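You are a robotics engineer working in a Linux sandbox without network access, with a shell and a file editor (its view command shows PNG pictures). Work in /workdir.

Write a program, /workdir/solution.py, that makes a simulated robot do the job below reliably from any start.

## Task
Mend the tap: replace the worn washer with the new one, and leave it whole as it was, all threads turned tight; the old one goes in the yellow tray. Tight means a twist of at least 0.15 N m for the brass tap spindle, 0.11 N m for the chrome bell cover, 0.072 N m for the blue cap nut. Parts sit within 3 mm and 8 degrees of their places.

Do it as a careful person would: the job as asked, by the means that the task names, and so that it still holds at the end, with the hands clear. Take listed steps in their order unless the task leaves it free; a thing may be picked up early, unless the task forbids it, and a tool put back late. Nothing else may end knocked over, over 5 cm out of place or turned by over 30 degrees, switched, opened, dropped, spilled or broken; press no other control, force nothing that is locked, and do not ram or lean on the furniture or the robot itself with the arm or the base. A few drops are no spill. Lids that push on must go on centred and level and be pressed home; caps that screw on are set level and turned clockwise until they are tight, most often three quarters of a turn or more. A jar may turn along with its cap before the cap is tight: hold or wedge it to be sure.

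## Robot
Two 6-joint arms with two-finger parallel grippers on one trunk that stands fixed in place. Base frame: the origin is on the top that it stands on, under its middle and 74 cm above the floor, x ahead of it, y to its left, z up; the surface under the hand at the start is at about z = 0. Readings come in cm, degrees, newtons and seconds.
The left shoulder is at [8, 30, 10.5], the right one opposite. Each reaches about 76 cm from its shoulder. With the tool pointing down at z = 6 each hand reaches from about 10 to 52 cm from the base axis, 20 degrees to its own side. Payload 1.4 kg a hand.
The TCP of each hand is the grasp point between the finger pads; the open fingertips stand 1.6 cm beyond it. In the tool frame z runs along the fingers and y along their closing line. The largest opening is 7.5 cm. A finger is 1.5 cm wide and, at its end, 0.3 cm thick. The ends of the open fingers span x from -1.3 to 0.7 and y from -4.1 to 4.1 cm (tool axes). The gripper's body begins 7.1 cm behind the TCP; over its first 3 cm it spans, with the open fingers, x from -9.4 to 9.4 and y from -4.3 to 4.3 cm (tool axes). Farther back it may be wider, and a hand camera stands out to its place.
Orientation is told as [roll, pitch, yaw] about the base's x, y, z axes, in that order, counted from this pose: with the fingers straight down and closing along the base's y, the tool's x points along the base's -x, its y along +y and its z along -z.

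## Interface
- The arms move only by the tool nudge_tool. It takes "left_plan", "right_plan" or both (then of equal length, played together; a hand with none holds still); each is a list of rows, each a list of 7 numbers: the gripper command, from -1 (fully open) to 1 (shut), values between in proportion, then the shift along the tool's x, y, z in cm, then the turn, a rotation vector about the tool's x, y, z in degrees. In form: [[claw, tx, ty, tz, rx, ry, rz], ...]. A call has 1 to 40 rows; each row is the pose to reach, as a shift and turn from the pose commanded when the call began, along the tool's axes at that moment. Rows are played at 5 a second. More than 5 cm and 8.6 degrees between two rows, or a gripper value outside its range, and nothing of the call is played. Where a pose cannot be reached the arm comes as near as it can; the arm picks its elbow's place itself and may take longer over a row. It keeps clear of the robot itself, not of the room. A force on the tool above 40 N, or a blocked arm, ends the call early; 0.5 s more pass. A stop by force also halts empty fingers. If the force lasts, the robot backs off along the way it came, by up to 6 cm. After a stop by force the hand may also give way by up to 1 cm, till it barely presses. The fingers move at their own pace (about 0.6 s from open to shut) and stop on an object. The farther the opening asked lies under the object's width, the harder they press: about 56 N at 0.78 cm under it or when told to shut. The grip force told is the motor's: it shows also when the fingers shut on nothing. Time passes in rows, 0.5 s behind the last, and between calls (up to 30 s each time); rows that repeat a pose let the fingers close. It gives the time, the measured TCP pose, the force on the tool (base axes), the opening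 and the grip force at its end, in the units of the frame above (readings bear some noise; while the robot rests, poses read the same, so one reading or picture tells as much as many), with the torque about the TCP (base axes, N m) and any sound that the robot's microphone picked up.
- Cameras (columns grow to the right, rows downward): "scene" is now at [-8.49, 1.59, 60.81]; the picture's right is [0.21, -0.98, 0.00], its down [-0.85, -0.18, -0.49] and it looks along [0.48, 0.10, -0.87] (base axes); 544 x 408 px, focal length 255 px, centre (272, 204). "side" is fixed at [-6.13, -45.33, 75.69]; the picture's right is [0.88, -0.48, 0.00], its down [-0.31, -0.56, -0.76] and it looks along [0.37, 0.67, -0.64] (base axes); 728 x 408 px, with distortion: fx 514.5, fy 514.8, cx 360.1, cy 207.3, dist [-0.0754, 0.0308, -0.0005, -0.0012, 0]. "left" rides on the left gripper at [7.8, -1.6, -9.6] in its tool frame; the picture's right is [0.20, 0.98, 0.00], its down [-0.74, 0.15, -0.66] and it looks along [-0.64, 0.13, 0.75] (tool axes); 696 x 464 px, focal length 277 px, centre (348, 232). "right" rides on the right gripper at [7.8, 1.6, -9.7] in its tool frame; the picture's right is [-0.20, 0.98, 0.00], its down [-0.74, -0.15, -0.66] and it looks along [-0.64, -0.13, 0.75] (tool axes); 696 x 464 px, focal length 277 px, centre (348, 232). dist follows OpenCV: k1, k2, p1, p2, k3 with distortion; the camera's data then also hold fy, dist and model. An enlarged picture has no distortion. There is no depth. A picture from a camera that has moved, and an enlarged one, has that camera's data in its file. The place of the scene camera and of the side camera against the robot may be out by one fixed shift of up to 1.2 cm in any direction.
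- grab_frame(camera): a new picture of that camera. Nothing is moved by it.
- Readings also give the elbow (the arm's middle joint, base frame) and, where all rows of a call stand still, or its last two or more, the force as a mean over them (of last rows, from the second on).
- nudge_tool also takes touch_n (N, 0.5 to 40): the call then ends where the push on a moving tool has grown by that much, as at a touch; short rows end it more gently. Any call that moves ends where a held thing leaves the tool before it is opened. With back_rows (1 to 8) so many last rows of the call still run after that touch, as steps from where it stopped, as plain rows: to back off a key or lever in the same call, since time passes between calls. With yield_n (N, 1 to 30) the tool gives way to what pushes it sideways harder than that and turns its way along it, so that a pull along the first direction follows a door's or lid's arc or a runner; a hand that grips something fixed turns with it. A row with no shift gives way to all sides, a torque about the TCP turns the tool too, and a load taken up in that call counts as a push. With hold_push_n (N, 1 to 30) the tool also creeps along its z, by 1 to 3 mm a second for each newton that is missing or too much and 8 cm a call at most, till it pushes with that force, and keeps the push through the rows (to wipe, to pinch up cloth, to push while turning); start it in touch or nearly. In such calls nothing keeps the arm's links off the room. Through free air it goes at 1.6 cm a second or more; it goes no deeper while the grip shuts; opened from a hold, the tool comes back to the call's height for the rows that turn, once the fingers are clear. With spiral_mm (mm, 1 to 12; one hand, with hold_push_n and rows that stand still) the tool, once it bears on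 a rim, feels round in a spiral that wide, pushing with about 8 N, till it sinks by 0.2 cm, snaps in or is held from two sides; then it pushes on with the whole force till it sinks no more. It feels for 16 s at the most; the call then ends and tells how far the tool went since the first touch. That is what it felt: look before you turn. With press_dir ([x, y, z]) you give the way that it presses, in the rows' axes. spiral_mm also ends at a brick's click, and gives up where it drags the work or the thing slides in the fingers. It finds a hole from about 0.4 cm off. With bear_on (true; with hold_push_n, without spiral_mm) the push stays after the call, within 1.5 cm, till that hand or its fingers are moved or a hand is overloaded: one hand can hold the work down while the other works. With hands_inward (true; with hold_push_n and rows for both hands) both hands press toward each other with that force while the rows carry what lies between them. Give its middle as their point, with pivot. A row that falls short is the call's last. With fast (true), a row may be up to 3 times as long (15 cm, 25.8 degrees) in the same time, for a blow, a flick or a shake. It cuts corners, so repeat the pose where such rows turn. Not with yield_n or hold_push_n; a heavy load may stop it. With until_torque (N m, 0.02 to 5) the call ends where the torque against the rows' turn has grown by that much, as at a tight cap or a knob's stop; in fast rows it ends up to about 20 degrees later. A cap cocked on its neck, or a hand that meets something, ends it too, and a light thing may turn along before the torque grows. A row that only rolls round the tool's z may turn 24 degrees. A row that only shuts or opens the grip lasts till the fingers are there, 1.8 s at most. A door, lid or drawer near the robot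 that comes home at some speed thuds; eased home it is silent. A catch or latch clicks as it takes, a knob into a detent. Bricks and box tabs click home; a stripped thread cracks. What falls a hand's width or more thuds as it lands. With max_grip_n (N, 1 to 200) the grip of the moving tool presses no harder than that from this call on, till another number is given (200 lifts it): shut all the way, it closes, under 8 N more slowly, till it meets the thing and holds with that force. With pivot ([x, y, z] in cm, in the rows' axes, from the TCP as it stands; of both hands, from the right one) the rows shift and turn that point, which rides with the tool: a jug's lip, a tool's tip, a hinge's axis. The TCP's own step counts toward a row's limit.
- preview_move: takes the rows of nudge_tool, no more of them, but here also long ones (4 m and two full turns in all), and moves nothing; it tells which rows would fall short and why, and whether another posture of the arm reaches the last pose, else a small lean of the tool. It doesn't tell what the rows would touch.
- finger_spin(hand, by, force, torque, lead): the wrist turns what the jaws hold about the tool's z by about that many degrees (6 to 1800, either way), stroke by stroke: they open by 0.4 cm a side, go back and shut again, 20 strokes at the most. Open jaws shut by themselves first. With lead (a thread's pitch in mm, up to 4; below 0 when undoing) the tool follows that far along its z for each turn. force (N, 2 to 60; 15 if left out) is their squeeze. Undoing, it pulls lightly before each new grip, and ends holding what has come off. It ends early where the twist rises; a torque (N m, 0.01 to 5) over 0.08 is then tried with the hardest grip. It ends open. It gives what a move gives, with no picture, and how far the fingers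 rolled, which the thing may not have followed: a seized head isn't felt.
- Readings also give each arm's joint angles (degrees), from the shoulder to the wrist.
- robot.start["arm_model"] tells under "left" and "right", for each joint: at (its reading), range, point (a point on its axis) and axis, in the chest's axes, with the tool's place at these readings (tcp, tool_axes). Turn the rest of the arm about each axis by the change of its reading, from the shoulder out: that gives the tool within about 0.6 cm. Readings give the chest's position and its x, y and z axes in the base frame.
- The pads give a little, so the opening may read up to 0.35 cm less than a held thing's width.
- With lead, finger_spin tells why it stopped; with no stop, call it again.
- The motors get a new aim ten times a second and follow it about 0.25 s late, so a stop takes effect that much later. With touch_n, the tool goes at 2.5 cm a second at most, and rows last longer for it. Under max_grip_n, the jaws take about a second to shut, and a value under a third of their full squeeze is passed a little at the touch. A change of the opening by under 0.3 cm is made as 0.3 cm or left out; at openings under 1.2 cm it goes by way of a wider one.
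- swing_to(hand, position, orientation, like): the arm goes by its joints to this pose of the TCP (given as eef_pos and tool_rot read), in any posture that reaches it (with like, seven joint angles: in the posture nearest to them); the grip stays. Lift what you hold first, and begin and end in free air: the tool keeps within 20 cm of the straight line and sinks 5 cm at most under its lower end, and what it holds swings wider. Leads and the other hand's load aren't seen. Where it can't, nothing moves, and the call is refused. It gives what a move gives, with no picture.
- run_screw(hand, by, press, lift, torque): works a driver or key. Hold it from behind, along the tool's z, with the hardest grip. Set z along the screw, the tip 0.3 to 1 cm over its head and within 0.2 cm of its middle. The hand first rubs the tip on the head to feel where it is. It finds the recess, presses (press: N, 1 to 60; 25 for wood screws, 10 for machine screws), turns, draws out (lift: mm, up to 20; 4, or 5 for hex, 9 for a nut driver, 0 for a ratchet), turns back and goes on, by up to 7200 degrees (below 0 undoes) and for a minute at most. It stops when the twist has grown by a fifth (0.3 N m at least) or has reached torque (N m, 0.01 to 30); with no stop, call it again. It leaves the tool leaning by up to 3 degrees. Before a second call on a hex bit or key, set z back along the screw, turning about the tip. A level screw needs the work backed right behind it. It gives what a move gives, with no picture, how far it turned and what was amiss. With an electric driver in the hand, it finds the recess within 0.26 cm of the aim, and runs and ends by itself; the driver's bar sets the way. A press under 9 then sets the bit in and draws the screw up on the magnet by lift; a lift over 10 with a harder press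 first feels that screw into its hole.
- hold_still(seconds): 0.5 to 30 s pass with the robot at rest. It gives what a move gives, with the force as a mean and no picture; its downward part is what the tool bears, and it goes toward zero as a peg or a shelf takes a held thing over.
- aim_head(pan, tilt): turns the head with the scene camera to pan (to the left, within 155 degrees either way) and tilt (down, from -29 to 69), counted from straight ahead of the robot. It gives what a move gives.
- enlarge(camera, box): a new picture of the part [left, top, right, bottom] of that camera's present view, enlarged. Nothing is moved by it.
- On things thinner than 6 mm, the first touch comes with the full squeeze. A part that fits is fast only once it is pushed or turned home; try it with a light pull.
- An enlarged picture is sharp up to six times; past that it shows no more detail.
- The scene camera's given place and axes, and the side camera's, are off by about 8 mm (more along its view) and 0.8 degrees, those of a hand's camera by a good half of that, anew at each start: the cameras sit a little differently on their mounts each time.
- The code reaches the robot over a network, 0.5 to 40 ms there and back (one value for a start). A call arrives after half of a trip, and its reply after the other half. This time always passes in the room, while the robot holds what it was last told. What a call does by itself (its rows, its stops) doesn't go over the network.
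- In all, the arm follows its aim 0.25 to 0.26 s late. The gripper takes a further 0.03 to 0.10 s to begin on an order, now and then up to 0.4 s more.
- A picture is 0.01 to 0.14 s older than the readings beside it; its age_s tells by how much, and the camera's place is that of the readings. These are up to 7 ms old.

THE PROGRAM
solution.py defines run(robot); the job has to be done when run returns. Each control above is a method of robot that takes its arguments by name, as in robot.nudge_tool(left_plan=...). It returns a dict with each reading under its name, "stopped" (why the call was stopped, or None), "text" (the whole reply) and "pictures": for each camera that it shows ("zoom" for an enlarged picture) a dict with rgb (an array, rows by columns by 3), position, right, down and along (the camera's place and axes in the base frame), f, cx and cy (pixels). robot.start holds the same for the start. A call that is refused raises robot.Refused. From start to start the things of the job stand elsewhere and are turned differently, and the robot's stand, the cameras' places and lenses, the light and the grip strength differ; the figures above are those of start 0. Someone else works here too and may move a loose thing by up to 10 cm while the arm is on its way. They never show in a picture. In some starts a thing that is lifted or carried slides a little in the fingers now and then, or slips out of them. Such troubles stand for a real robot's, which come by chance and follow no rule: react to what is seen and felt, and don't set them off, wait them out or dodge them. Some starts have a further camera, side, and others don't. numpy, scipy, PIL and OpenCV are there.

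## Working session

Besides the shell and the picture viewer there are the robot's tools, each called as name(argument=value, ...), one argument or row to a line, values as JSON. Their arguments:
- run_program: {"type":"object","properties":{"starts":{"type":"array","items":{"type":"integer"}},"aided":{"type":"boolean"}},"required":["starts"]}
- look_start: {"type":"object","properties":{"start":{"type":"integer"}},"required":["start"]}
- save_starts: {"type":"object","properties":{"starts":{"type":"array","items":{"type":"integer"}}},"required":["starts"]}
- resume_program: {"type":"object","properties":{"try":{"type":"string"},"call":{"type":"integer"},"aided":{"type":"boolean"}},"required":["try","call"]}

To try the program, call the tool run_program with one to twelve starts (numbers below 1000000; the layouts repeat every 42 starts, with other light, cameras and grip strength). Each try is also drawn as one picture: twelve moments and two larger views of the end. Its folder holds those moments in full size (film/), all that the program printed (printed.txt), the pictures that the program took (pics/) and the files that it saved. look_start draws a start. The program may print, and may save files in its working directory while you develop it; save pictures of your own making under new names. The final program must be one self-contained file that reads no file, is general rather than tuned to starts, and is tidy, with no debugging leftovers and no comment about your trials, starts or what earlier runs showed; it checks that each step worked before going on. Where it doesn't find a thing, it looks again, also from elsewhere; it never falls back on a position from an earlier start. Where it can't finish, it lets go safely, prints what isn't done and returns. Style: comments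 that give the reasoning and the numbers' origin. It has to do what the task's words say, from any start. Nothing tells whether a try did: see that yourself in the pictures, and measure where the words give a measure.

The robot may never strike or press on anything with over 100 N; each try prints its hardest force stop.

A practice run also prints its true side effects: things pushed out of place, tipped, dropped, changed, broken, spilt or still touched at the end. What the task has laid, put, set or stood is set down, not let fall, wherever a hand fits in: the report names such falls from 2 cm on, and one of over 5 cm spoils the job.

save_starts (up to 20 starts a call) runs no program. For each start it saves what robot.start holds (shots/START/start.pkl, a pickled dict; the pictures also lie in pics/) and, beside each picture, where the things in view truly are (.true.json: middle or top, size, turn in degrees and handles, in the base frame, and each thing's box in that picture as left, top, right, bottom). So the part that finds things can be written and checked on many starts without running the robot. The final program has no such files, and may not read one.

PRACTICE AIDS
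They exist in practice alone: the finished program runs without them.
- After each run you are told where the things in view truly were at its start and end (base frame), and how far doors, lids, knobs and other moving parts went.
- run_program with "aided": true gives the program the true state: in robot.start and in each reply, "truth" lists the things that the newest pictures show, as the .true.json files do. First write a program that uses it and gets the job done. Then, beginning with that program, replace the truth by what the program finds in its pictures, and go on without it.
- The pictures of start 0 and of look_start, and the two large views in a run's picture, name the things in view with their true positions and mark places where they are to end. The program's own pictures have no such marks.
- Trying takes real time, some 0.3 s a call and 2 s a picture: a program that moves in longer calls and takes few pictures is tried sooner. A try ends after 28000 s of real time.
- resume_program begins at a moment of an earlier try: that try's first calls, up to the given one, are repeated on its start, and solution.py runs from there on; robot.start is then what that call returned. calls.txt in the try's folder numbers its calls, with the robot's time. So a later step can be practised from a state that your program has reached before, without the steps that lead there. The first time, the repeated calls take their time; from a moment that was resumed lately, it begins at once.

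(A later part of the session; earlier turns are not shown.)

```bash
cd /workdir; cat src/f_job.py
```

```text
# --------------------------------------------------------------------------------------------- job

SWING = 60  # strokes go from this far on one side of the arm's plane to as far on the other
# Offsets tried in turn where a part catches: along the hand camera's view, where it is least sure, and
# across it. A fit takes in about 0.1 either way.
PECKS = [(0, 0), (-0.13, 0), (0.13, 0), (-0.26, 0), (0.26, 0), (-0.1, 0.12), (-0.1, -0.12), (0.1, 0.12), (0.1, -0.12),
         (-0.4, 0), (0.4, 0)]


class Job(World):
    """The handling. Each step goes on from whatever is known, so it can be tried again after a mishap."""

    def steps(self):
        off = [self.cap, self.handle, self.bell, self.spindle]
        return ([('look the things over', self.prepare, ())]
                + [(f'take off the {p.name}', self.put_aside, (p,)) for p in off]
                + [('put the worn washer in the yellow tray', self.discard, (self.worn,))]
                + [(f'fit the {p.name}', self.fit, (p,)) for p in [self.new] + off[::-1]]
                + [('take the hand away', self.withdraw, ())])

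    def persist(self, step, arguments):
        mishap = None
        for _ in range(8):
            try:
                if mishap:
                    self.recover(mishap)
                return step(*arguments)
            except Mishap as error:
                mishap = error
                print(f'Trying again: {mishap}.')
                mark(self, 'mishap', error)  #D
        raise GiveUp(mishap)

    def recover(self, mishap):
        """Gets the hand into free air, with its part if that is still in the fingers and comes along."""
        arm, part = self.arm, self.held
        if part and not (self.grips(part) and arm.rise(1.0) > 0.5):
            part.near, self.held = self.carried()[:3, 3], None
        if not self.held:
            arm.grip(max(arm.opening, min(arm.width() + 1.5, 7.5)))
        self.travel(arm.aim() if apply(arm.aim(), PAD)[2] > 17 else raised(arm.aim(), 17 - apply(arm.aim(), PAD)[2]))
        arm.trim()
        if isinstance(mishap, TapMoved):
            self.find_tap()

    def prepare(self):
        if self.tap is None:
            self.find_tap()
            # The right hand isn't needed, and may stand near the yellow tray: 14 cm to the right it is clear.
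            self.robot.nudge_tool(right_plan=[[-1, k, -3.5 * k, 0, 0, 0, 0] for k in (1, 2, 3, 4)])
        self.survey()
        self.align_scene()
        self.find_tray()
        self.find(self.new)
        check(self, self.new)  #D

    def withdraw(self):
        arm = self.arm
        self.travel(hand_at(arm.base + 26 * heading(20) + 19 * Z, 20, 10), 7.5)

    # Gripping and setting down.

    def grips(self, part):
        return abs(self.arm.width() - part.width) < 0.5

    def carrying(self, place, yaw):
        """The hand's pose, with that yaw, that has the held part upright at place."""
        T = inverse(self.hold)
        return upright(place, yaw - yaw_of(T)) @ T

    def lean_for(self, part):
        """The least lean at which the wrist can do all that the part needs on the tap, with 2 degrees to spare."""
        bearing, low, high = self.arm.bearing(self.axis(0)), part.seat + part.grip, self.top(part) + 1.3 + part.grip
        needs = [(self.axis(z), bearing + turn) for z, turn in ((low + 1.3, -64), (low + 1.3, 64), (high, -46), (high, 46))]
        if part is self.worn:
            needs.append((self.tray_spot() + (part.grip + 1) * Z, self.arm.bearing(self.tray_spot())))
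        for lean in range(10, 38, 2):
            if self.arm.reaches(*(hand_at(point, yaw, lean) for point, yaw in needs)):
                break
        return lean + 2

    def grasp(self, part, tool, pose):
        """Comes down round the part from where the hand is, and grips it."""
        arm = self.arm
        arm.move(arm.reachable(raised(tool, apply(arm.aim(), PAD)[2] - apply(tool, PAD)[2])), raised(tool, 0.8), step=2.5)
        arm.settle(tool, step=1.0)
        hold = inverse(arm.pose()) @ pose
        arm.grip(0.0, max_grip_n=25)
        note('closed', part.name, arm.width())  #D
        if not self.grips(part):
            raise Mishap(f'the fingers missed the {part.name}')
        hold[1, 3] -= apply(hold, part.grip * Z)[1]  # the fingers draw it to their middle
        return hold

    def fetch(self, part):
        """Gets the part into the hand from wherever it is."""
        if self.held is part:
            return self.see_held()
        if part.on_tap is None and part.pose is None:
            self.seek(part)
        if part.on_tap is not None:
            self.take_off(part)
        else:
            self.pick_up(part)
        if not self.grips(part):
            raise Mishap(f'the {part.name} has slipped')
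        self.see_held()
        check(self, part)  #D

    def seek(self, part):
        """Finds a lost part. If it was lost at the tap, it may be on there."""
        if part.near is not None and np.linalg.norm((part.near - self.axis(0))[:2]) < 3:
            self.go_over_tap(part)
            if self.see_on_tap(part, [part.seat, *part.ledges] + [part.mouth] * bool(part.pitch)):
                return
        self.find(part)

    def go_over_tap(self, part):
        bearing = self.arm.bearing(self.axis(0))
        height = max(self.top(), part.seat + part.shape.height, 10.2) + 1.8
        self.travel(hand_at(self.axis(height) - 2 * heading(bearing), bearing, self.lean_for(part)), part.opening)

    def take_off(self, part):
        arm = self.arm
        self.go_over_tap(part)
        if not self.see_on_tap(part, [part.on_tap[2, 3]]):
            part.near, part.on_tap = self.axis(0), None
            raise Mishap(f'the {part.name} is not seen on the tap')
        bearing, lean, pose = arm.bearing(self.axis(0)), self.lean_for(part), self.tap @ part.on_tap
        yaw = part.grip_yaw(pose, bearing - SWING + part.period / 2 if part.pitch else bearing)
        hold = self.grasp(part, hand_at(apply(pose, part.grip * Z), yaw, lean), pose)
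        if part.pitch:
            hold = self.unscrew(part, lean)
        part.on_tap, self.held, self.hold = None, part, hold
        arm.rise(self.top() + 0.8 - self.foot(), 1.5)
        arm.move(turned(arm.aim(), self.axis(0), wrap(bearing - yaw_of(arm.aim()))))

    def pick_up(self, part):
        """Picks up a standing part from the side that leaves the most room."""
        arm, lean = self.arm, self.lean_for(part)
        for _ in range(3):
            centre = apply(part.pose, part.grip * Z)
            bearing = arm.bearing(centre)
            tools = [hand_at(centre, part.grip_yaw(part.pose, bearing + turn), lean) for turn in (0, 30, -30, 60, -60, 90, -90)]
            tools = [T for T in tools if arm.reaches(T, raised(T, 3))] or [arm.reachable(tools[0])]
            tool = max(tools, key=lambda T: min(self.clearance(T, part.opening, part), 1.5))
            self.travel(frame((part.shape.height + 2.5 - part.grip) * Z - heading(yaw_of(tool))) @ tool, part.opening)
            before = part.pose
            if self.see_loose(part) < 1.2:
                break
        tool = frame(apply(part.pose, part.grip * Z) - centre) @ turned(tool, centre, wrap(yaw_of(part.pose) - yaw_of(before)))
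        self.hold = self.grasp(part, tool, part.pose)
        self.held, part.pose = part, None
        arm.rise(3, 1.5)

    def set_down(self, place):
        """Lowers the held part till the ground bears it, takes the push off, lets go and looks."""
        arm, part, yaw = self.arm, self.held, self.arm.bearing(place)
        self.travel(self.carrying(place + 1.5 * Z, yaw))
        self.see_held()
        arm.move(arm.reachable(self.carrying(place + 0.8 * Z, yaw)))
        note('lag', gap(arm.pose(), arm.aim()))  #D
        if gap(arm.pose(), arm.aim())[2] > 0.55:
            raise Mishap(f'something is in the way of the {part.name}')
        arm.trim()
        for _ in range(5):
            arm.move(raised(arm.aim(), -0.45), step=0.25)
            if gap(arm.pose(), arm.aim())[2] > 0.3:
                break
        else:
            raise Mishap(f'the {part.name} finds no ground')
        pose = self.carried()
        note('set', part.name, pose[:3, 3] - place, tilt_of(pose), gap(arm.pose(), arm.aim()))  #D
        arm.move(raised(arm.pose(), -0.1))
        arm.grip(part.opening)
        self.held, part.pose = None, upright(pose[:3, 3], yaw_of(pose))
        arm.move(arm.reachable(raised(arm.aim(), part.shape.height - part.grip + 2.0)), step=2.0)
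        self.see_loose(part)
        check(self, part)  #D

    def park(self):
        """Stands the held part on the table, where the hand has room now and when it comes back for it."""
        arm, part = self.arm, self.held
        for place in self.free_spots():
            if all(np.linalg.norm(used - place) > 8 for used in self.used_spots):
                tool = self.carrying(place, arm.bearing(place))
                if self.clearance(tool, 7.5, part) > 2.0 and arm.reaches(tool, raised(tool, 3)):
                    self.used_spots.append(place)  # also if it fails: the next try takes another
                    return self.set_down(place)
        raise GiveUp(f'there is no room for the {part.name}')

    def put_aside(self, part):
        if part.pose is None or self.held:
            self.fetch(part)
            self.park()

    def tray_spot(self):
        """1.5 cm to the arm's side of the yellow tray's middle, on its floor."""
        return self.tray[:3, 3] + 0.4 * Z - 1.5 * heading(self.arm.bearing(self.tray[:3, 3]))

    def in_tray(self, part):
        return part.pose is not None and np.all(np.abs(apply(inverse(self.tray) @ part.pose, part.shape.middle)[:2])
                                                < np.divide(TRAY, 2) - 1)

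    def discard(self, part):
        arm = self.arm
        if part.on_tap is None and part.pose is None and not self.held:
            self.seek(part)
        if not self.in_tray(part):
            self.fetch(part)
            bearing = arm.bearing(self.tray_spot())
            self.travel(self.carrying(self.tray_spot() + 7 * Z - 4 * heading(bearing), bearing))
            found = find_oblongs(self.look(), 'yellow', TRAY, self.tray[:3, 3], 16)
            note('tray', [(s, T[:3, 3] - self.tray[:3, 3]) for s, T in found])  #D
            if not found or found[0][0] < 0.4:
                self.find_tray()
                raise Mishap('the yellow tray is not where it was')
            self.tray = found[0][1]
            self.set_down(self.tray_spot())
        if not self.in_tray(part):
            raise Mishap(f'the {part.name} is not in the yellow tray')

    # Threads. The gripped part counts as on the tap, and its pose there follows the strokes.

    def swing(self):
        return wrap(yaw_of(self.arm.aim()) - self.arm.bearing(self.axis(0)))

    def arc(self, start, by, rise, step):
        n = max(1, int(np.ceil(abs(by) / step - 0.2)))
        return [raised(turned(start, self.axis(0), by * k / n), rise * k / n) for k in range(1, n + 1)]

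    def turn(self, part, by, step, **options):
        """Turns the gripped part along its thread; above 0 undoes. Tells whether the torque stopped it."""
        arm, before = self.arm, self.swing()
        rows = self.arc(arm.aim(), by, part.pitch * by / 360, step)
        stopped = arm.play(rows + rows[-1:], 0.0, fast=step > 8, **options)
        by = self.swing() - before
        part.on_tap = upright(part.pitch * by / 360 * Z, by) @ part.on_tap
        if not self.grips(part):
            raise Mishap(f'the fingers came off the {part.name}')
        return stopped

    def regrip(self, part, way, lean):
        """Lets go, and grips again as many of the hexagon's flats farther that way as the wrist allows."""
        arm = self.arm
        start = hand_at(self.axis(part.on_tap[2, 3] + part.grip), yaw_of(arm.aim()), lean)
        rows = [arm.aim()] * 2 + self.arc(start, way * 60 * ((SWING + 3 - way * self.swing()) // 60), 0, 20)
        arm.play(rows + rows[-1:] * 3, [part.opening - 0.4] * (len(rows) + 1) + [0.0] * 2, fast=True)

    def follows_pull(self):
        """A free part follows a light pull; one on its thread gives 0.1 cm at most."""
        arm, aim = self.arm, self.arm.aim()
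        went = arm.rise(0.7)
        if 0.2 < went < 0.5:
            went += arm.rise(0.7)
        note('pull', went)  #D
        if went < 0.5:
            arm.move(aim)
        return went >= 0.5

    def unscrew(self, part, lean):
        """Strokes till the part comes away; gives its pose in the hand."""
        arm = self.arm
        while part.on_tap[2, 3] < part.mouth + 0.4:
            self.turn(part, SWING - self.swing(), 20)
            hold = inverse(arm.pose()) @ self.tap @ part.on_tap
            # It is pulled before the fingers let go, from a turn before the thread's end or the view's 0.15.
            if part.on_tap[2, 3] > part.mouth - part.pitch - 0.05 and self.follows_pull():
                note('off', part.name, part.on_tap[2, 3])  #D
                return hold
            self.regrip(part, -1, lean)
        raise Mishap(f'the {part.name} does not come off')

    def start_thread(self, part):
        """Presses the part on its thread with some 3 N and turns clockwise, till it holds against a pull."""
        arm = self.arm
        for k, aside in enumerate(PECKS):
            if k or not part.ledges:
                self.align(part.mouth + 0.55, aside)
            arm.move(raised(arm.aim(), part.mouth - 0.45 - self.foot()), step=0.3)
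            low = self.foot()  #D
            rows = self.arc(arm.aim(), -SWING - self.swing(), 0, 8)
            arm.play(rows + rows[-1:], until_torque=0.4)
            pose = inverse(self.tap) @ self.carried()
            note('TRY', 'thread', part.name, aside, low, self.foot())  #D
            if not self.follows_pull():
                self.held, part.on_tap = None, upright((part.mouth - part.pitch / 4) * Z, yaw_of(pose))
                return
        raise Mishap(f'the {part.name} does not take its thread')

    def screw_down(self, part):
        """Fast strokes, slow ones for the last turn or so, and short steps once the torque grows."""
        arm, lean, idle = self.arm, self.lean_for(part), []
        while part.on_tap[2, 3] > part.seat - 0.3:
            self.regrip(part, 1, lean)
            far = part.on_tap[2, 3] > part.seat + 1.1 * part.pitch
            stopped = self.turn(part, -SWING - self.swing(), 20 if far else 7, until_torque=0.5 if far else part.tight + 0.08)
            note('stroke', part.name, part.on_tap[2, 3], stopped, arm.twist(), arm.width(), gap(arm.pose(), arm.aim()))  #D
            if not stopped:
                idle.append(arm.twist())
            elif self.tighten(part, lean, np.median(idle or [0.1])):
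                return
        raise Mishap(f'the {part.name} does not get tight')

    def tighten(self, part, lean, idle):
        """The arm twists back after a stop, so the end is made in steps of 4 degrees (0.04 N m), let go under load.

        The reading has a noise of 0.04 N m, on top of the joints' friction: hence 60 % more than is asked, twice.
        """
        arm, goal = self.arm, idle + 1.6 * part.tight + 0.04
        arm.grip(0.0, max_grip_n=45)  # with 25 N the fingers would ride over the hexagon's corners
        for _ in range(16):
            if self.swing() < -SWING:
                self.regrip(part, 1, lean)
            self.turn(part, -4, 4)
            note('snug', part.name, self.swing(), arm.twist(), goal, arm.width())  #D
            if arm.twist() > goal:
                arm.grip(0.0)
                if arm.twist() > goal - 0.03:
                    return True
        return False

    # Putting parts on.

    def align(self, height, aside):
        """Brings the held part's underside onto the tap's axis at that height, by sight."""
        arm, part = self.arm, self.held
        bearing = arm.bearing(self.axis(0))

        def goal():
            # The handle has to meet the square. The spindle's thread has whole turns: set on square to the
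            # tap, it leaves the handle standing as it did. The others get 100 degrees to start their thread.
            yaw = bearing + {self.spindle: SWING - 45, self.bell: SWING - 20, self.cap: SWING - 20}.get(part, 0)
            if part.period:
                wanted = self.tap @ self.square if part is self.handle else self.tap
                yaw += wrap(yaw_of(wanted) - yaw_of(self.carrying(0 * Z, yaw) @ self.hold), 90)
            return self.carrying(self.axis(height) + rot(yaw * Z) @ [*aside, 0], yaw)
        for _ in range(2):
            arm.settle(goal())
            self.see_held(self.see_tap(height + 0.5))
            miss = (goal() @ self.hold - self.carried())[:2, 3]
            note('align', part.name, height, miss)  #D
            if np.linalg.norm(miss) < 0.05:
                return
        arm.settle(goal())

    def see_square(self, view):
        """The hexagon's turn leaves three choices for that of the spindle's square; one tried in vain loses credit."""
        close, spindle = self.closer(view, self.axis(12.8), 1.5), self.tap @ self.spindle.on_tap
        guesses = [Guess(alone(SQUARE), spindle @ upright(yaw=turn), frame(self.axis(12.6)),
                         [0.05, 0.05, 0.05, 0.01, 0.01, 2], self.things()).fit([close], (10, 6, 4, 3)) for turn in (0, 30, 60)]
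        note('square', [(round(g.quality, 2), round(yaw_of(g.pose))) for g in guesses])  #D
        log('square', best(guesses), [close])  #D
        choice = np.argmax([guess.quality for guess in guesses] + self.credit)
        self.credit[choice] -= 0.3
        self.square = inverse(self.tap) @ guesses[choice].pose

    def feel_past(self, ledge, aligned):
        """Lowers the held part past a ledge with some 4 N. Where it catches, scrubs, then tries a little aside."""
        arm, part = self.arm, self.held
        for aside in PECKS:
            if not aligned:
                self.align(ledge + 0.35, aside)
            arm.move(raised(arm.aim(), ledge - 0.55 - self.foot()), step=0.3)
            note('TRY', part.name, ledge, aside, self.foot())  #D
            if self.foot() > ledge - 0.25:
                # The arm's give and the friction swallow about 0.25 cm of these strokes.
                aim, t = arm.aim(), np.radians(np.linspace(0, 360, 31))
                steps = np.c_[0.45 * np.sin(3 * t), 0.25 * np.sin(t), 0 * t] @ rot(yaw_of(aim) * Z).T
                arm.play([frame(step) @ aim for step in steps])
                note('TRY scrubbed', self.foot())  #D
            if self.foot() < ledge - 0.25:
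                return
            aligned = False
            arm.rise(0.4)
        raise Mishap(f'the {part.name} does not go on')

    def fit(self, part):
        arm = self.arm
        self.fetch(part)
        bearing, above = arm.bearing(self.axis(0)), self.top() + 1.2
        self.travel(self.carrying(self.axis(above), bearing))
        views = self.see_tap(above - 0.5)
        self.see_held(views)
        if part is self.handle:
            self.see_square(views[0])
        arm.move(arm.reachable(self.carrying(self.axis(above), bearing)))
        for k, ledge in enumerate(part.ledges):
            self.feel_past(ledge, k > 0)
        if part.pitch:
            self.start_thread(part)
            self.screw_down(part)
        else:
            arm.move(raised(arm.aim(), part.seat - 0.4 - self.foot()), step=0.3)
            note('seated', self.foot())  #D
            if self.foot() > part.seat + 0.3:
                raise Mishap(f'the {part.name} does not reach its seat')
            self.held, part.on_tap = None, upright(part.seat * Z, yaw_of(inverse(self.tap) @ self.carried()))
        arm.grip(part.opening)
        self.go_over_tap(part)
        if not self.see_on_tap(part, [part.seat]) or abs(part.on_tap[2, 3] - part.seat) > 0.25:
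            raise Mishap(f'the {part.name} is not on its seat')
        part.on_tap[2, 3] = part.seat
        check(self, part)  #D

    def let_go(self):
        """After a failure: stands down what the hand holds, and takes the hand away."""
        try:
            self.recover(None)
            if self.held:
                self.park()
            self.withdraw()
        except (Mishap, GiveUp) as error:
            print(f'The hand could not be taken clear: {error}.')


def run(robot):
    job = Job(robot)
    steps = job.steps()
    job, steps = debug_start(job, steps)  #D
    for k, (name, step, arguments) in enumerate(steps):
        try:
            mark(job, name)  #D
            job.persist(step, arguments)
        except GiveUp as reason:
            print(f'Giving up: {reason}. Not done: {"; ".join(name for name, _, _ in steps[k:])}.')
            note('GAVE UP', reason)  #D
            return job.let_go()
    print('The tap is mended.')
    note('DONE')  #D
```

```bash
cd /workdir; cat src/z_debug.py dev/build.py dev/lib.py dev/sum.py dev/ed.py dev/x1.py dev/calib.py dev/mont.py; ls runs | tail -12
```

```text
import pickle, io, time, traceback
np.set_printoptions(precision=2, suppress=True, linewidth=220)
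LOG, MARKS, NOW, COUNT, TRUTH, AXIS = [], [], [None], [0], {}, [None]
_FILE = open('out.txt', 'w')
SHAPES = dict(HOLDER=HOLDER, CAP=CAP, HANDLE=HANDLE, BELL=BELL, SPINDLE=SPINDLE, SQUARE=SQUARE, NEW=NEW, WORN=WORN, F0=FINGERS[0], F1=FINGERS[1], PALM=PALM, ROOTS=ROOTS, LINK=LINK)
NAMES = {id(s): n for n, s in SHAPES.items()}
LONG = {'cap nut': 'blue cap nut', 'handle': 'chrome cross handle', 'bell cover': 'chrome bell cover', 'spindle': 'brass tap spindle', 'worn washer': 'worn washer', 'new washer': 'new washer'}
def now(): return NOW[0].arm.reply['time_s'] if NOW[0] else 0.0
def note(*a):
    line = ' '.join(str(x) for x in [f"{now():6.1f}", *[round(float(x), 2) if isinstance(x, (float, np.floating)) else x for x in a]])
    _FILE.write(line.replace('\n', ' ') + '\n'); _FILE.flush()
def named(group): return [(NAMES[id(s)], T) for s, T in group]
def log(tag, guess, views, part=None):
    note(tag, part.name if part else '', 'q', guess.quality, guess.x)
    LOG.append(dict(tag=tag, part=part.name if part else '', t=now(), views=[dict(n=v.picture.get('number'), pose=v.pose, gains=v.gains, screens=named(v.screens)) for v in views],
                    group=named(guess.group), first=guess.first, about=guess.about, sigma=guess.sigma, others=named(guess.others), x=guess.x, q=guess.quality))
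def log_view(tag, v, part, near, others, what):
    note(tag, part.name, v.camera, what)
    LOG.append(dict(tag=tag, part=part.name, t=now(), views=[dict(n=v.picture.get('number'), pose=v.pose, gains=v.gains, screens=named(v.screens))], near=near, others=named(others)))
def log_map(tag, rgb, a, b):
    im = np.clip(rgb, 0, 255).astype(np.uint8)[:, :, ::-1].copy(); im2 = im.copy(); im2[a == 0] //= 3; im2[b] = (0, 255, 0)
    cv2.imwrite(f'map_{tag}_{now():.0f}.png', np.hstack([im, im2]))
class Counted:
    def __init__(self, robot): self.r = robot; self.start = robot.start; self.Refused = robot.Refused; learn(robot.start)
    def __getattr__(self, name):
        def call(**k):
            reply = getattr(self.r, name)(**k); learn(reply)
            if name in ('grab_frame', 'enlarge'):
                for p in reply['pictures'].values(): p['number'] = COUNT[0]; COUNT[0] += 1
            if name == 'nudge_tool':
                if reply['stopped']: note('STOP', reply['stopped'][:120])
                for word in ('thud', 'crack', 'click'):
                    if word in reply['text']: note('SOUND', word, reply['time_s'])
            return reply
        return call
def learn(r):
    for t in r.get('truth', []): TRUTH[t['name']] = t
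    if AXIS[0] is None and 'blue cap nut' in TRUTH: AXIS[0] = apply(inverse(true_holder()), [*TRUTH['blue cap nut']['centre'][:2], 0])
def true_holder():
    t = TRUTH['tap in its holder']; return upright([*t['centre'][:2], 0], t['yaw'])
def check(job, part):
    t = TRUTH.get(LONG[part.name])
    if t is None or AXIS[0] is None: return
    mine = job.carried() if job.held is part else (part.pose if part.pose is not None else job.tap @ part.on_tap)
    rel = rot([0, 0, yaw_of(job.tap) - job.arm.bearing(mine[:3, 3])])
    a = rel @ apply(inverse(job.tap) @ mine, part.shape.middle); b = rel @ (apply(inverse(true_holder()), t['centre']) - AXIS[0])
    note('   CHECK', part.name, 'err', a - b, 'true', b, 'tilt', tilt_of(mine), t['tilt'], 'yaw', wrap(yaw_of(mine) - yaw_of(job.tap)), wrap(t['yaw'] - yaw_of(true_holder())))
class Pack(pickle.Pickler):
    def persistent_id(self, o): return NAMES.get(id(o)) if isinstance(o, Shape) else ('robot' if isinstance(o, Counted) else ('class:' + o.__name__ if isinstance(o, type) and o.__name__ in ('Job', 'Arm', 'Chain', 'Part', 'Mishap', 'TapMoved') else None))
    def reducer_override(self, o):
        if type(o).__name__ in ('Job', 'Arm', 'Chain', 'Part'):
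            return object.__new__, (type(o),), {k: v for k, v in vars(o).items() if k != 'reply'}
        return NotImplemented
STEP = [0]
def mark(job, name, error=None):
    if error is None: STEP[0] = [n for n, _, _ in job.steps()].index(name)
    note('MARK', len(MARKS), name, error or '')
    b = io.BytesIO(); Pack(b).dump((job, error))
    MARKS.append(dict(name=name, t=now(), step=STEP[0], state=b.getvalue(), axis=AXIS[0]))
    dump()
def dump(): pickle.dump(dict(log=LOG, marks=MARKS), open('log.pkl', 'wb'))
SAVED = None
_Job_init = Job.__init__
def _init(self, robot):
    if SAVED is None: _Job_init(self, robot)
    else: self.robot = robot
Job.__init__ = _init
_steps = Job.steps
Job.steps = lambda self: _steps(self) if hasattr(self, 'arm') else []
def debug_start(job, steps):
    if SAVED is not None:
        robot = job.robot
        u = pickle.Unpickler(io.BytesIO(SAVED['state']))
        u.persistent_load = lambda k: robot if k == 'robot' else globals()[k[6:]] if k.startswith('class:') else SHAPES[k]
        job, error = u.load(); job.arm.reply = robot.start; AXIS[0] = SAVED['axis']; NOW[0] = job
        steps = job.steps()[SAVED['step']:]
        if error is not None:
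            name, step, arguments = steps[0]; first = [error]
            def again(*a):
                if first: job.recover(first.pop())
                return step(*a)
            steps[0] = (name, again, arguments)
    NOW[0] = job
    return job, plan(job, steps)
def plan(job, steps): return steps
_run = run
def run(robot):
    t0 = time.process_time()
    try: _run(Counted(robot))
    except Exception:
        note('CRASH', traceback.format_exc()); print(traceback.format_exc()[-1500:])
    finally: note('cpu', time.process_time() - t0); dump()
"""build.py final | [extra.py] [RUN MARK]"""
import sys,glob,pickle,re,os
D=os.path.dirname(os.path.abspath(__file__))+'/..'
def source(final=False):
    files=sorted(glob.glob(D+'/src/[a-y]_*.py'))
    s='\n\n\n'.join(open(f).read().strip('\n') for f in files)+'\n'
    if final: return ''.join(l for l in s.splitlines(True) if not l.rstrip().endswith('#D'))
    return s
if __name__=='__main__':
    a=sys.argv[1:]
    if a==['final']: out=source(True)
    else:
        out=source()+open(D+'/src/z_debug.py').read()
        if a and a[0].endswith('.py'): out+=open(a.pop(0)).read()
        if a:
            run=glob.glob(f'{D}/runs/{a[0]}')[0]
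            m=pickle.load(open(run+'/log.pkl','rb'))['marks'][int(a[1])]
            out+='SAVED=pickle.loads('+repr(pickle.dumps(m))+')\n'
            calls=[l.split() for l in open(run+'/calls.txt') if l[0].isdigit()]
            print(m['name'],m['t'],'resume at',[c for c in calls if abs(float(c[1])-m['t'])<0.06 and c[3]=='nudge_tool'])
    compile(out,'solution.py','exec'); open(D+'/solution.py','w').write(out); print(len(out.splitlines()),'lines')
"""offline access to the program's code and to logged fits"""
import sys,os,glob,pickle,json,time
sys.path.insert(0,os.path.dirname(os.path.abspath(__file__)))
from build import source,D
from mont import mont
exec(compile(source(),'<solution>','exec'))
np.set_printoptions(precision=2, suppress=True, linewidth=200)
SHAPES = dict(HOLDER=HOLDER, CAP=CAP, HANDLE=HANDLE, BELL=BELL, SPINDLE=SPINDLE, SQUARE=SQUARE, NEW=NEW, WORN=WORN, F0=FINGERS[0], F1=FINGERS[1], PALM=PALM, ROOTS=ROOTS, LINK=LINK)
def note(*a): pass
def log(*a): pass
def log_map(*a): pass
def log_view(*a): pass
def load(f):
    d=json.load(open(f+'.json')); d={k:np.array(v) if isinstance(v,list) else v for k,v in d.items()}
    d['rgb']=cv2.imread(f+'.png')[:,:,::-1].copy(); return d
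def truth(s):
    d={}
    for c in ('scene','left','right','side'):
        f=f'{D}/shots/{s}/pics/000_{c}.true.json'
        if os.path.exists(f): d.update({t['name']:t for t in json.load(open(f))['things']})
    return d
def pics(run): return sorted((f[:-4] for f in glob.glob(run+'/pics/*.png') if not os.path.basename(f).startswith('000')),key=lambda f:int(os.path.basename(f).split('_')[0]))
def records(pattern):
    out=[]
    for run in sorted(glob.glob(f'{D}/runs/{pattern}')):
        if not os.path.exists(run+'/log.pkl'): continue
        P=pics(run)
        for r in pickle.load(open(run+'/log.pkl','rb'))['log']:
            r['run']=os.path.basename(run); r['files']=[P[v['n']] for v in r['views']]; out.append(r)
    return out
def shaped(g,S=None): return [((S or SHAPES)[n],T) for n,T in g]
def views_of(r,S=None): return [View(load(f),v['gains'],v['pose'],shaped(v['screens'],S)) for f,v in zip(r['files'],r['views'])]
def guess_of(r,S=None):
    g=Guess(shaped(r['group'],S),r['first'],r['about'],r['sigma'],shaped(r['others'],S)); g.x=r['x'].copy(); g.quality=r['q']; return g
def draw(v,g,text=''):
    im=np.asarray(v.picture['rgb'])[:,:,::-1].copy(); s=Samples(v,g.group,g.pose,g.others,4)
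    if len(s.local):
        s.match(g.pose,3); e=s.error(g.pose)
        for p,ok in zip(v.project(apply(g.pose,s.local)),(np.abs(e)<1.2)&(s.weight>0.01)): cv2.circle(im,tuple(np.round(p*16).astype(int)),20,(0,255,0) if ok else (0,0,255),-1,cv2.LINE_AA,4)
    cv2.putText(im,text,(4,20),0,.7,(255,0,255),2); return im
def overlay(r,k=-1): return draw(views_of(r)[k],guess_of(r),f"{r['run']} t{r['t']:.0f} {r['tag']} {r['part'][:7]} q{r['q']:.2f}")
if __name__=='__main__':
    # lib.py COLS SCALE run:tag[:part[:t0[:t1[:view]]]]
    ims=[]
    for a in sys.argv[3:]:
        run,tag,part,t0,t1,k=(a.split(':')+['']*4)[:6]
        lo=float(t0 or 0); hi=float(t1) if t1 else (lo+0.5 if t0 else 1e9)
        ims+=[overlay(r,int(k or -1)) for r in records(run) if r['tag'].startswith(tag) and r['part'].startswith(part) and lo-0.5<=r['t']<=hi]
    print(len(ims)); mont(ims[:30],int(sys.argv[1]),D+'/v/a.png',float(sys.argv[2]))
"""sum.py RUNGLOB : short account of runs"""
import sys,glob,re
for run in sorted(glob.glob('/workdir/runs/'+sys.argv[1])):
    try: L=open(run+'/out.txt').read().splitlines()
    except OSError: continue
    print('==',run.split('/')[-1],L[-1])
    for l in L:
        if re.search(r'mishap|GAVE|CRASH|SOUND|SHORT|DONE'+('|'+sys.argv[2] if len(sys.argv)>2 else ''),l) or ('STOP' in l and 'torque' not in l): print('  ',l[:190])
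def sub(f,a,b):
    f='/workdir/src/'+f
    s=open(f).read(); assert s.count(a)==1,(f,a[:60],s.count(a)); open(f,'w').write(s.replace(a,b))
def block(f,start,end,new):
    """replace from `start` up to (not including) `end`"""
    f='/workdir/src/'+f
    s=open(f).read(); assert s.count(start)==1,(f,start,s.count(start)); i=s.index(start); j=s.index(end,i+1) if end else len(s)
    open(f,'w').write(s[:i]+new+s[j:])

def plan(job, steps):
    job.credit = np.array([0.1, 0, 0])
    def exp():
        self = job; arm = self.arm; part = self.handle
        self.fetch(part)
        bearing, above = arm.bearing(self.axis(0)), self.top() + 1.2
        self.travel(self.carrying(self.axis(above), bearing))
        views = self.see_tap(above - 0.5); self.see_held(views); self.see_square(views[0])
        self.feel_past(14.0, False)
        def rel():
            T = self.carried(); d = rot([0, 0, -yaw_of(arm.aim())]) @ (T[:3, 3] - self.axis(self.foot()))
            return d[:2], round(self.foot(), 2), round(wrap(yaw_of(T) - yaw_of(self.tap @ self.square), 90), 1), round(tilt_of(T), 1)
        def off():
            arm.move(raised(arm.aim(), 13.4 - apply(inverse(self.tap), (arm.aim() @ self.hold)[:3, 3])[2]), step=0.3)
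        for aside in [(0, 0), (0.1, 0), (0, 0.1), (0, -0.1), (0, 0), (-0.13, 0), (-0.13, 0), (-0.26, 0), (0.05, 0.05), (0.05, -0.05)]:
            self.align(13.3, aside)
            a = rel()
            arm.move(raised(arm.aim(), 12.95 - 0.55 - self.foot()), step=0.3)
            note('EXP', aside, 'before', *a, 'pressed', *rel())
            for ax, ay in ((0.45, 0.25), (0.7, 0.35)):
                if self.foot() > 12.7:
                    aim, t = arm.aim(), np.radians(np.linspace(0, 360, 31))
                    steps = np.c_[ax * np.sin(3 * t), ay * np.sin(t), 0 * t] @ rot(yaw_of(aim) * Z).T
                    arm.play([frame(step) @ aim for step in steps])
                    note('EXP   scrub', ax, *rel())
            off()
    return [('fit the handle', exp, ())]
"""calib.py SHAPE RUNS TAGS FIXED... : refits the decimal literals of a shape on logged views"""
from lib import *
import re,lib
name,runs,tags=sys.argv[1:4]; fixed=sys.argv[4:]
src=open(D+'/src/b_shapes.py').read()
text=re.search(rf'^{name} = (Shape\(\n(?:    .*\n)+)',src,re.M).group(1)
lits=[l for l in dict.fromkeys(re.findall(r'(?<![\d.])\d+\.\d+',text)) if l not in fixed]
def make(p): return eval(re.sub(r'(?<![\d.])\d+\.\d+',lambda m: repr(float(p[lits.index(m.group())])) if m.group() in lits else m.group(),text),vars(lib))
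p0=np.array([float(l) for l in lits]); p=p0.copy()
R=[r for pat in runs.split(',') for r in records(pat) if r['tag'] in tags.split(',') and name in [n for n,_ in r['group']] and r['q']>0.25]
R=R[::max(1,len(R)//40)]; print(len(R),'records')
V=[views_of(r) for r in R]; X=[r['x'].copy() for r in R]
for it in range(5):
    S=dict(SHAPES); S[name]=base=make(p); alt=[make(p+0.004*e) for e in np.eye(len(p))]
    H=np.eye(len(p))/0.08**2; b=(p-p0)/0.08**2; Q=[]
    for k,(r,views) in enumerate(zip(R,V)):
        g=guess_of(r,S); g.x=X[k]; g.fit(views,(6,4,3) if it<2 else (4,3)); X[k]=g.x; Q.append(g.quality)
        Js,es,ws=[],[],[]
        for v in views:
            s=Samples(v,g.group,g.pose,g.others)
            if len(s.local)<6: continue
            reach=(7,5,4,3,3)[it]; s.match(g.pose,reach); e=s.error(g.pose); J=[(s.error(g.moved(g.x+d))-e)/0.01 for d in 0.01*np.eye(6)]
            local=s.local.copy(); i,t,gi=s.ident[:,0].astype(int),s.ident[:,1:2],s.ident[:,2].astype(int)
            for a in alt:
                s.local=local.copy()
                for n,(shape,place) in enumerate(g.group):
                    m=gi==n
                    if shape is base and m.any(): s.local[m]=apply(place,a.a[i[m]]+(a.b[i[m]]-a.a[i[m]])*t[m])
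                J.append((s.error(g.pose)-e)/0.004)
            sc=reach*0.45; Js.append(np.array(J).T); es.append(e); ws.append(s.weight/(1+(e/sc)**2)**2/(2*sc)**2)
        if not Js: continue
        J,e,w=np.vstack(Js),np.concatenate(es),np.concatenate(ws)
        A=J.T@(J*w[:,None]); c=J.T@(w*e); A[:6,:6]+=np.diag(g.sigma**-2.); c[:6]+=g.x/g.sigma**2
        K=A[6:,:6]@np.linalg.inv(A[:6,:6]); H+=A[6:,6:]-K@A[:6,6:]; b+=c[6:]-K@c[:6]
    p=p-np.linalg.solve(H,b); print(it,'q',np.round(np.percentile(Q,[0,25,50,75]),2))
print(' '.join(f'{l}->{v:.3f}({s:.3f})' for l,v,s in zip(lits,p,np.sqrt(np.diag(np.linalg.inv(H))))))
import sys,cv2,numpy as np
def mont(ims,cols,out,scale=1.0):
    ims=[cv2.imread(i) if isinstance(i,str) else i for i in ims]
    h=max(i.shape[0] for i in ims); w=max(i.shape[1] for i in ims)
    ims=[cv2.copyMakeBorder(i,0,h-i.shape[0],0,w-i.shape[1],cv2.BORDER_CONSTANT) for i in ims]
    while len(ims)%cols: ims.append(np.zeros_like(ims[0]))
    im=np.vstack([np.hstack(ims[i:i+cols]) for i in range(0,len(ims),cols)])
    if scale!=1: im=cv2.resize(im,None,fx=scale,fy=scale,interpolation=cv2.INTER_AREA if scale<1 else cv2.INTER_CUBIC)
    cv2.imwrite(out,im)
if __name__=='__main__':
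    mont(sys.argv[3:],int(sys.argv[1]),'/workdir/v/a.png',float(sys.argv[2]))
026_start4
026_start9
027_start4
028_start4
029_start10
029_start11
029_start13
029_start17
029_start27
029_start29
029_start34
029_start9
```

```bash
cd /workdir; python3 dev/sum.py '029*'; ls runs/029_start17 runs/029_start17/film | head -40; cat runs/029_start17/printed.txt | head -30
```

```text
== 029_start10  713.0 cpu 25.09
    276.4 SHORT time_s: 276.4 left_eef_pos: [-3.1, 12.06, 8.59] left_tool_rot: [0.5, -12.1, -117.4] left_contact_force: [-0.4, -0.6, -0.3] left_moment: [0.03, -0.01, 0.02] left_grip_width: 4.32
    276.4 MARK 4 mishap the hand did not get to its place
    277.2 SHORT time_s: 277.2 left_eef_pos: [-3.1, 12.06, 8.59] left_tool_rot: [0.5, -12.0, -117.4] left_contact_force: [-1.0, -0.9, 0.2] left_moment: [0.04, -0.01, 0.01] left_grip_width: 4.32 
    287.7 SHORT time_s: 287.7 left_eef_pos: [-3.03, 12.2, 8.7] left_tool_rot: [0.8, -12.0, -117.6] left_contact_force: [-0.4, 2.1, 0.9] left_moment: [0.04, -0.02, 0.02] left_grip_width: 6.12 le
    287.7 MARK 5 mishap the hand did not get to its place
    391.4 SHORT time_s: 391.4 left_eef_pos: [0.74, -9.74, 10.52] left_tool_rot: [0.0, -10.5, -98.4] left_contact_force: [-0.7, -4.6, 0.3] left_moment: [0.06, 0.07, -0.06] left_grip_width: 2.36 
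    391.4 MARK 7 mishap the hand did not get to its place
    465.8 MARK 10 mishap the new washer does not reach its seat
    484.8 MARK 11 mishap the new washer does not reach its seat
    511.7 MARK 12 mishap the new washer does not reach its seat
    662.1 SHORT time_s: 662.1 left_eef_pos: [-3.24, 12.02, 8.13] left_tool_rot: [0.7, -12.0, -117.6] left_contact_force: [0.2, 0.9, 0.3] left_moment: [0.03, 0.01, 0.03] left_grip_width: 5.96 le
    662.1 MARK 15 mishap the hand did not get to its place
    668.2 SHORT time_s: 668.2 left_eef_pos: [-3.2, 12.18, 8.69] left_tool_rot: [0.7, -12.0, -117.5] left_contact_force: [0.2, 1.8, -1.3] left_moment: [0.05, 0.01, 0.03] left_grip_width: 5.96 le
    668.2 MARK 16 mishap the hand did not get to its place
    674.3 SHORT time_s: 674.3 left_eef_pos: [-3.5, 11.84, 8.35] left_tool_rot: [0.6, -12.4, -117.3] left_contact_force: [-1.2, -1.9, 1.4] left_moment: [0.01, 0.0, 0.04] left_grip_width: 5.96 le
    674.3 MARK 17 mishap the hand did not get to its place
    680.3 SHORT time_s: 680.3 left_eef_pos: [-3.26, 12.25, 8.77] left_tool_rot: [0.8, -12.1, -117.6] left_contact_force: [1.0, 0.9, -1.7] left_moment: [0.03, 0.01, 0.01] left_grip_width: 5.96 l
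    680.3 MARK 18 mishap the hand did not get to its place
    686.0 SHORT time_s: 686.0 left_eef_pos: [-3.05, 12.28, 8.59] left_tool_rot: [0.7, -11.9, -117.4] left_contact_force: [0.4, 0.8, 0.0] left_moment: [0.0, -0.05, 0.0] left_grip_width: 5.96 lef
    686.0 MARK 19 mishap the hand did not get to its place
    691.8 SHORT time_s: 691.8 left_eef_pos: [-3.19, 12.2, 8.75] left_tool_rot: [0.7, -11.8, -117.2] left_contact_force: [0.1, 1.6, -1.4] left_moment: [0.05, 0.03, -0.01] left_grip_width: 5.98 l
    691.8 MARK 20 mishap the hand did not get to its place
    697.8 SHORT time_s: 697.8 left_eef_pos: [-3.02, 12.15, 8.87] left_tool_rot: [0.9, -12.4, -117.2] left_contact_force: [0.1, 0.2, 0.6] left_moment: [0.01, 0.0, 0.0] left_grip_width: 5.98 left
    697.8 MARK 21 mishap the hand did not get to its place
    703.9 SHORT time_s: 703.9 left_eef_pos: [-3.21, 12.17, 8.43] left_tool_rot: [0.7, -11.6, -117.3] left_contact_force: [1.0, 0.8, 0.1] left_moment: [-0.03, 0.01, 0.0] left_grip_width: 5.98 le
    703.9 MARK 22 mishap the hand did not get to its place
    703.9 GAVE UP the hand did not get to its place
== 029_start11  845.7 cpu 19.38
    657.3 STOP stopped in row 3 (left hand): the held thing left the tool; the commanded pose is now the measured one
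    659.5 MARK 10 mishap stopped in row 3 (left hand): the held thing left the tool; the commanded pose is now the measured one
    845.7 DONE
== 029_start13 1196.7 cpu 37.83
    790.0 MARK 10 mishap the handle does not reach its seat
    993.5 MARK 11 mishap the handle does not go on
   1196.7 MARK 12 mishap the handle does not go on
   1196.7 MARK 13 mishap a pose is out of reach
   1196.7 MARK 14 mishap a pose is out of reach
   1196.7 MARK 15 mishap a pose is out of reach
   1196.7 MARK 16 mishap a pose is out of reach
   1196.7 MARK 17 mishap a pose is out of reach
   1196.7 GAVE UP a pose is out of reach
== 029_start17  588.1 cpu 21.31
    555.5 STOP stopped in row 5 (left hand): the held thing left the tool; the commanded pose is now the measured one
    557.6 MARK 9 mishap stopped in row 5 (left hand): the held thing left the tool; the commanded pose is now the measured one
    580.8 GAVE UP the bell cover is nowhere to be seen
== 029_start27  709.5 cpu 21.42
    703.7 MARK 11 mishap a pose is out of reach
    709.5 MARK 12 mishap a pose is out of reach
    709.5 MARK 13 mishap a pose is out of reach
    709.5 MARK 14 mishap a pose is out of reach
    709.5 MARK 15 mishap a pose is out of reach
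    709.5 MARK 16 mishap a pose is out of reach
    709.5 MARK 17 mishap a pose is out of reach
    709.5 MARK 18 mishap a pose is out of reach
    709.5 GAVE UP a pose is out of reach
== 029_start29  941.0 cpu 28.14
    435.1 MARK 7 mishap the new washer does not reach its seat
    502.7 MARK 8 mishap the new washer does not reach its seat
    941.0 DONE
== 029_start34  865.6 cpu 26.36
    147.0 MARK 2 mishap something is in the way of the cap nut
    443.9 MARK 8 mishap the new washer does not reach its seat
    865.6 DONE
== 029_start9  858.6 cpu 28.85
    413.8 MARK 6 mishap the worn washer is not where it was
    858.6 DONE
runs/029_start17:
calls.txt
film
film.png
log.pkl
map_spots_142.png
map_spots_164.png
map_spots_255.png
map_spots_362.png
out.txt
pics
printed.txt
solution.py

runs/029_start17/film:
00_0s.png
01_17s.png
02_61s.png
03_94s.png
04_136s.png
05_204s.png
06_270s.png
07_404s.png
08_473s.png
09_559s.png
10_572s.png
11_588s.png
Trying again: stopped in row 5 (left hand): the held thing left the tool; the commanded pose is now the measured one.
Giving up: the bell cover is nowhere to be seen. Not done: fit the bell cover; fit the handle; fit the cap nut; take the hand away.
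```

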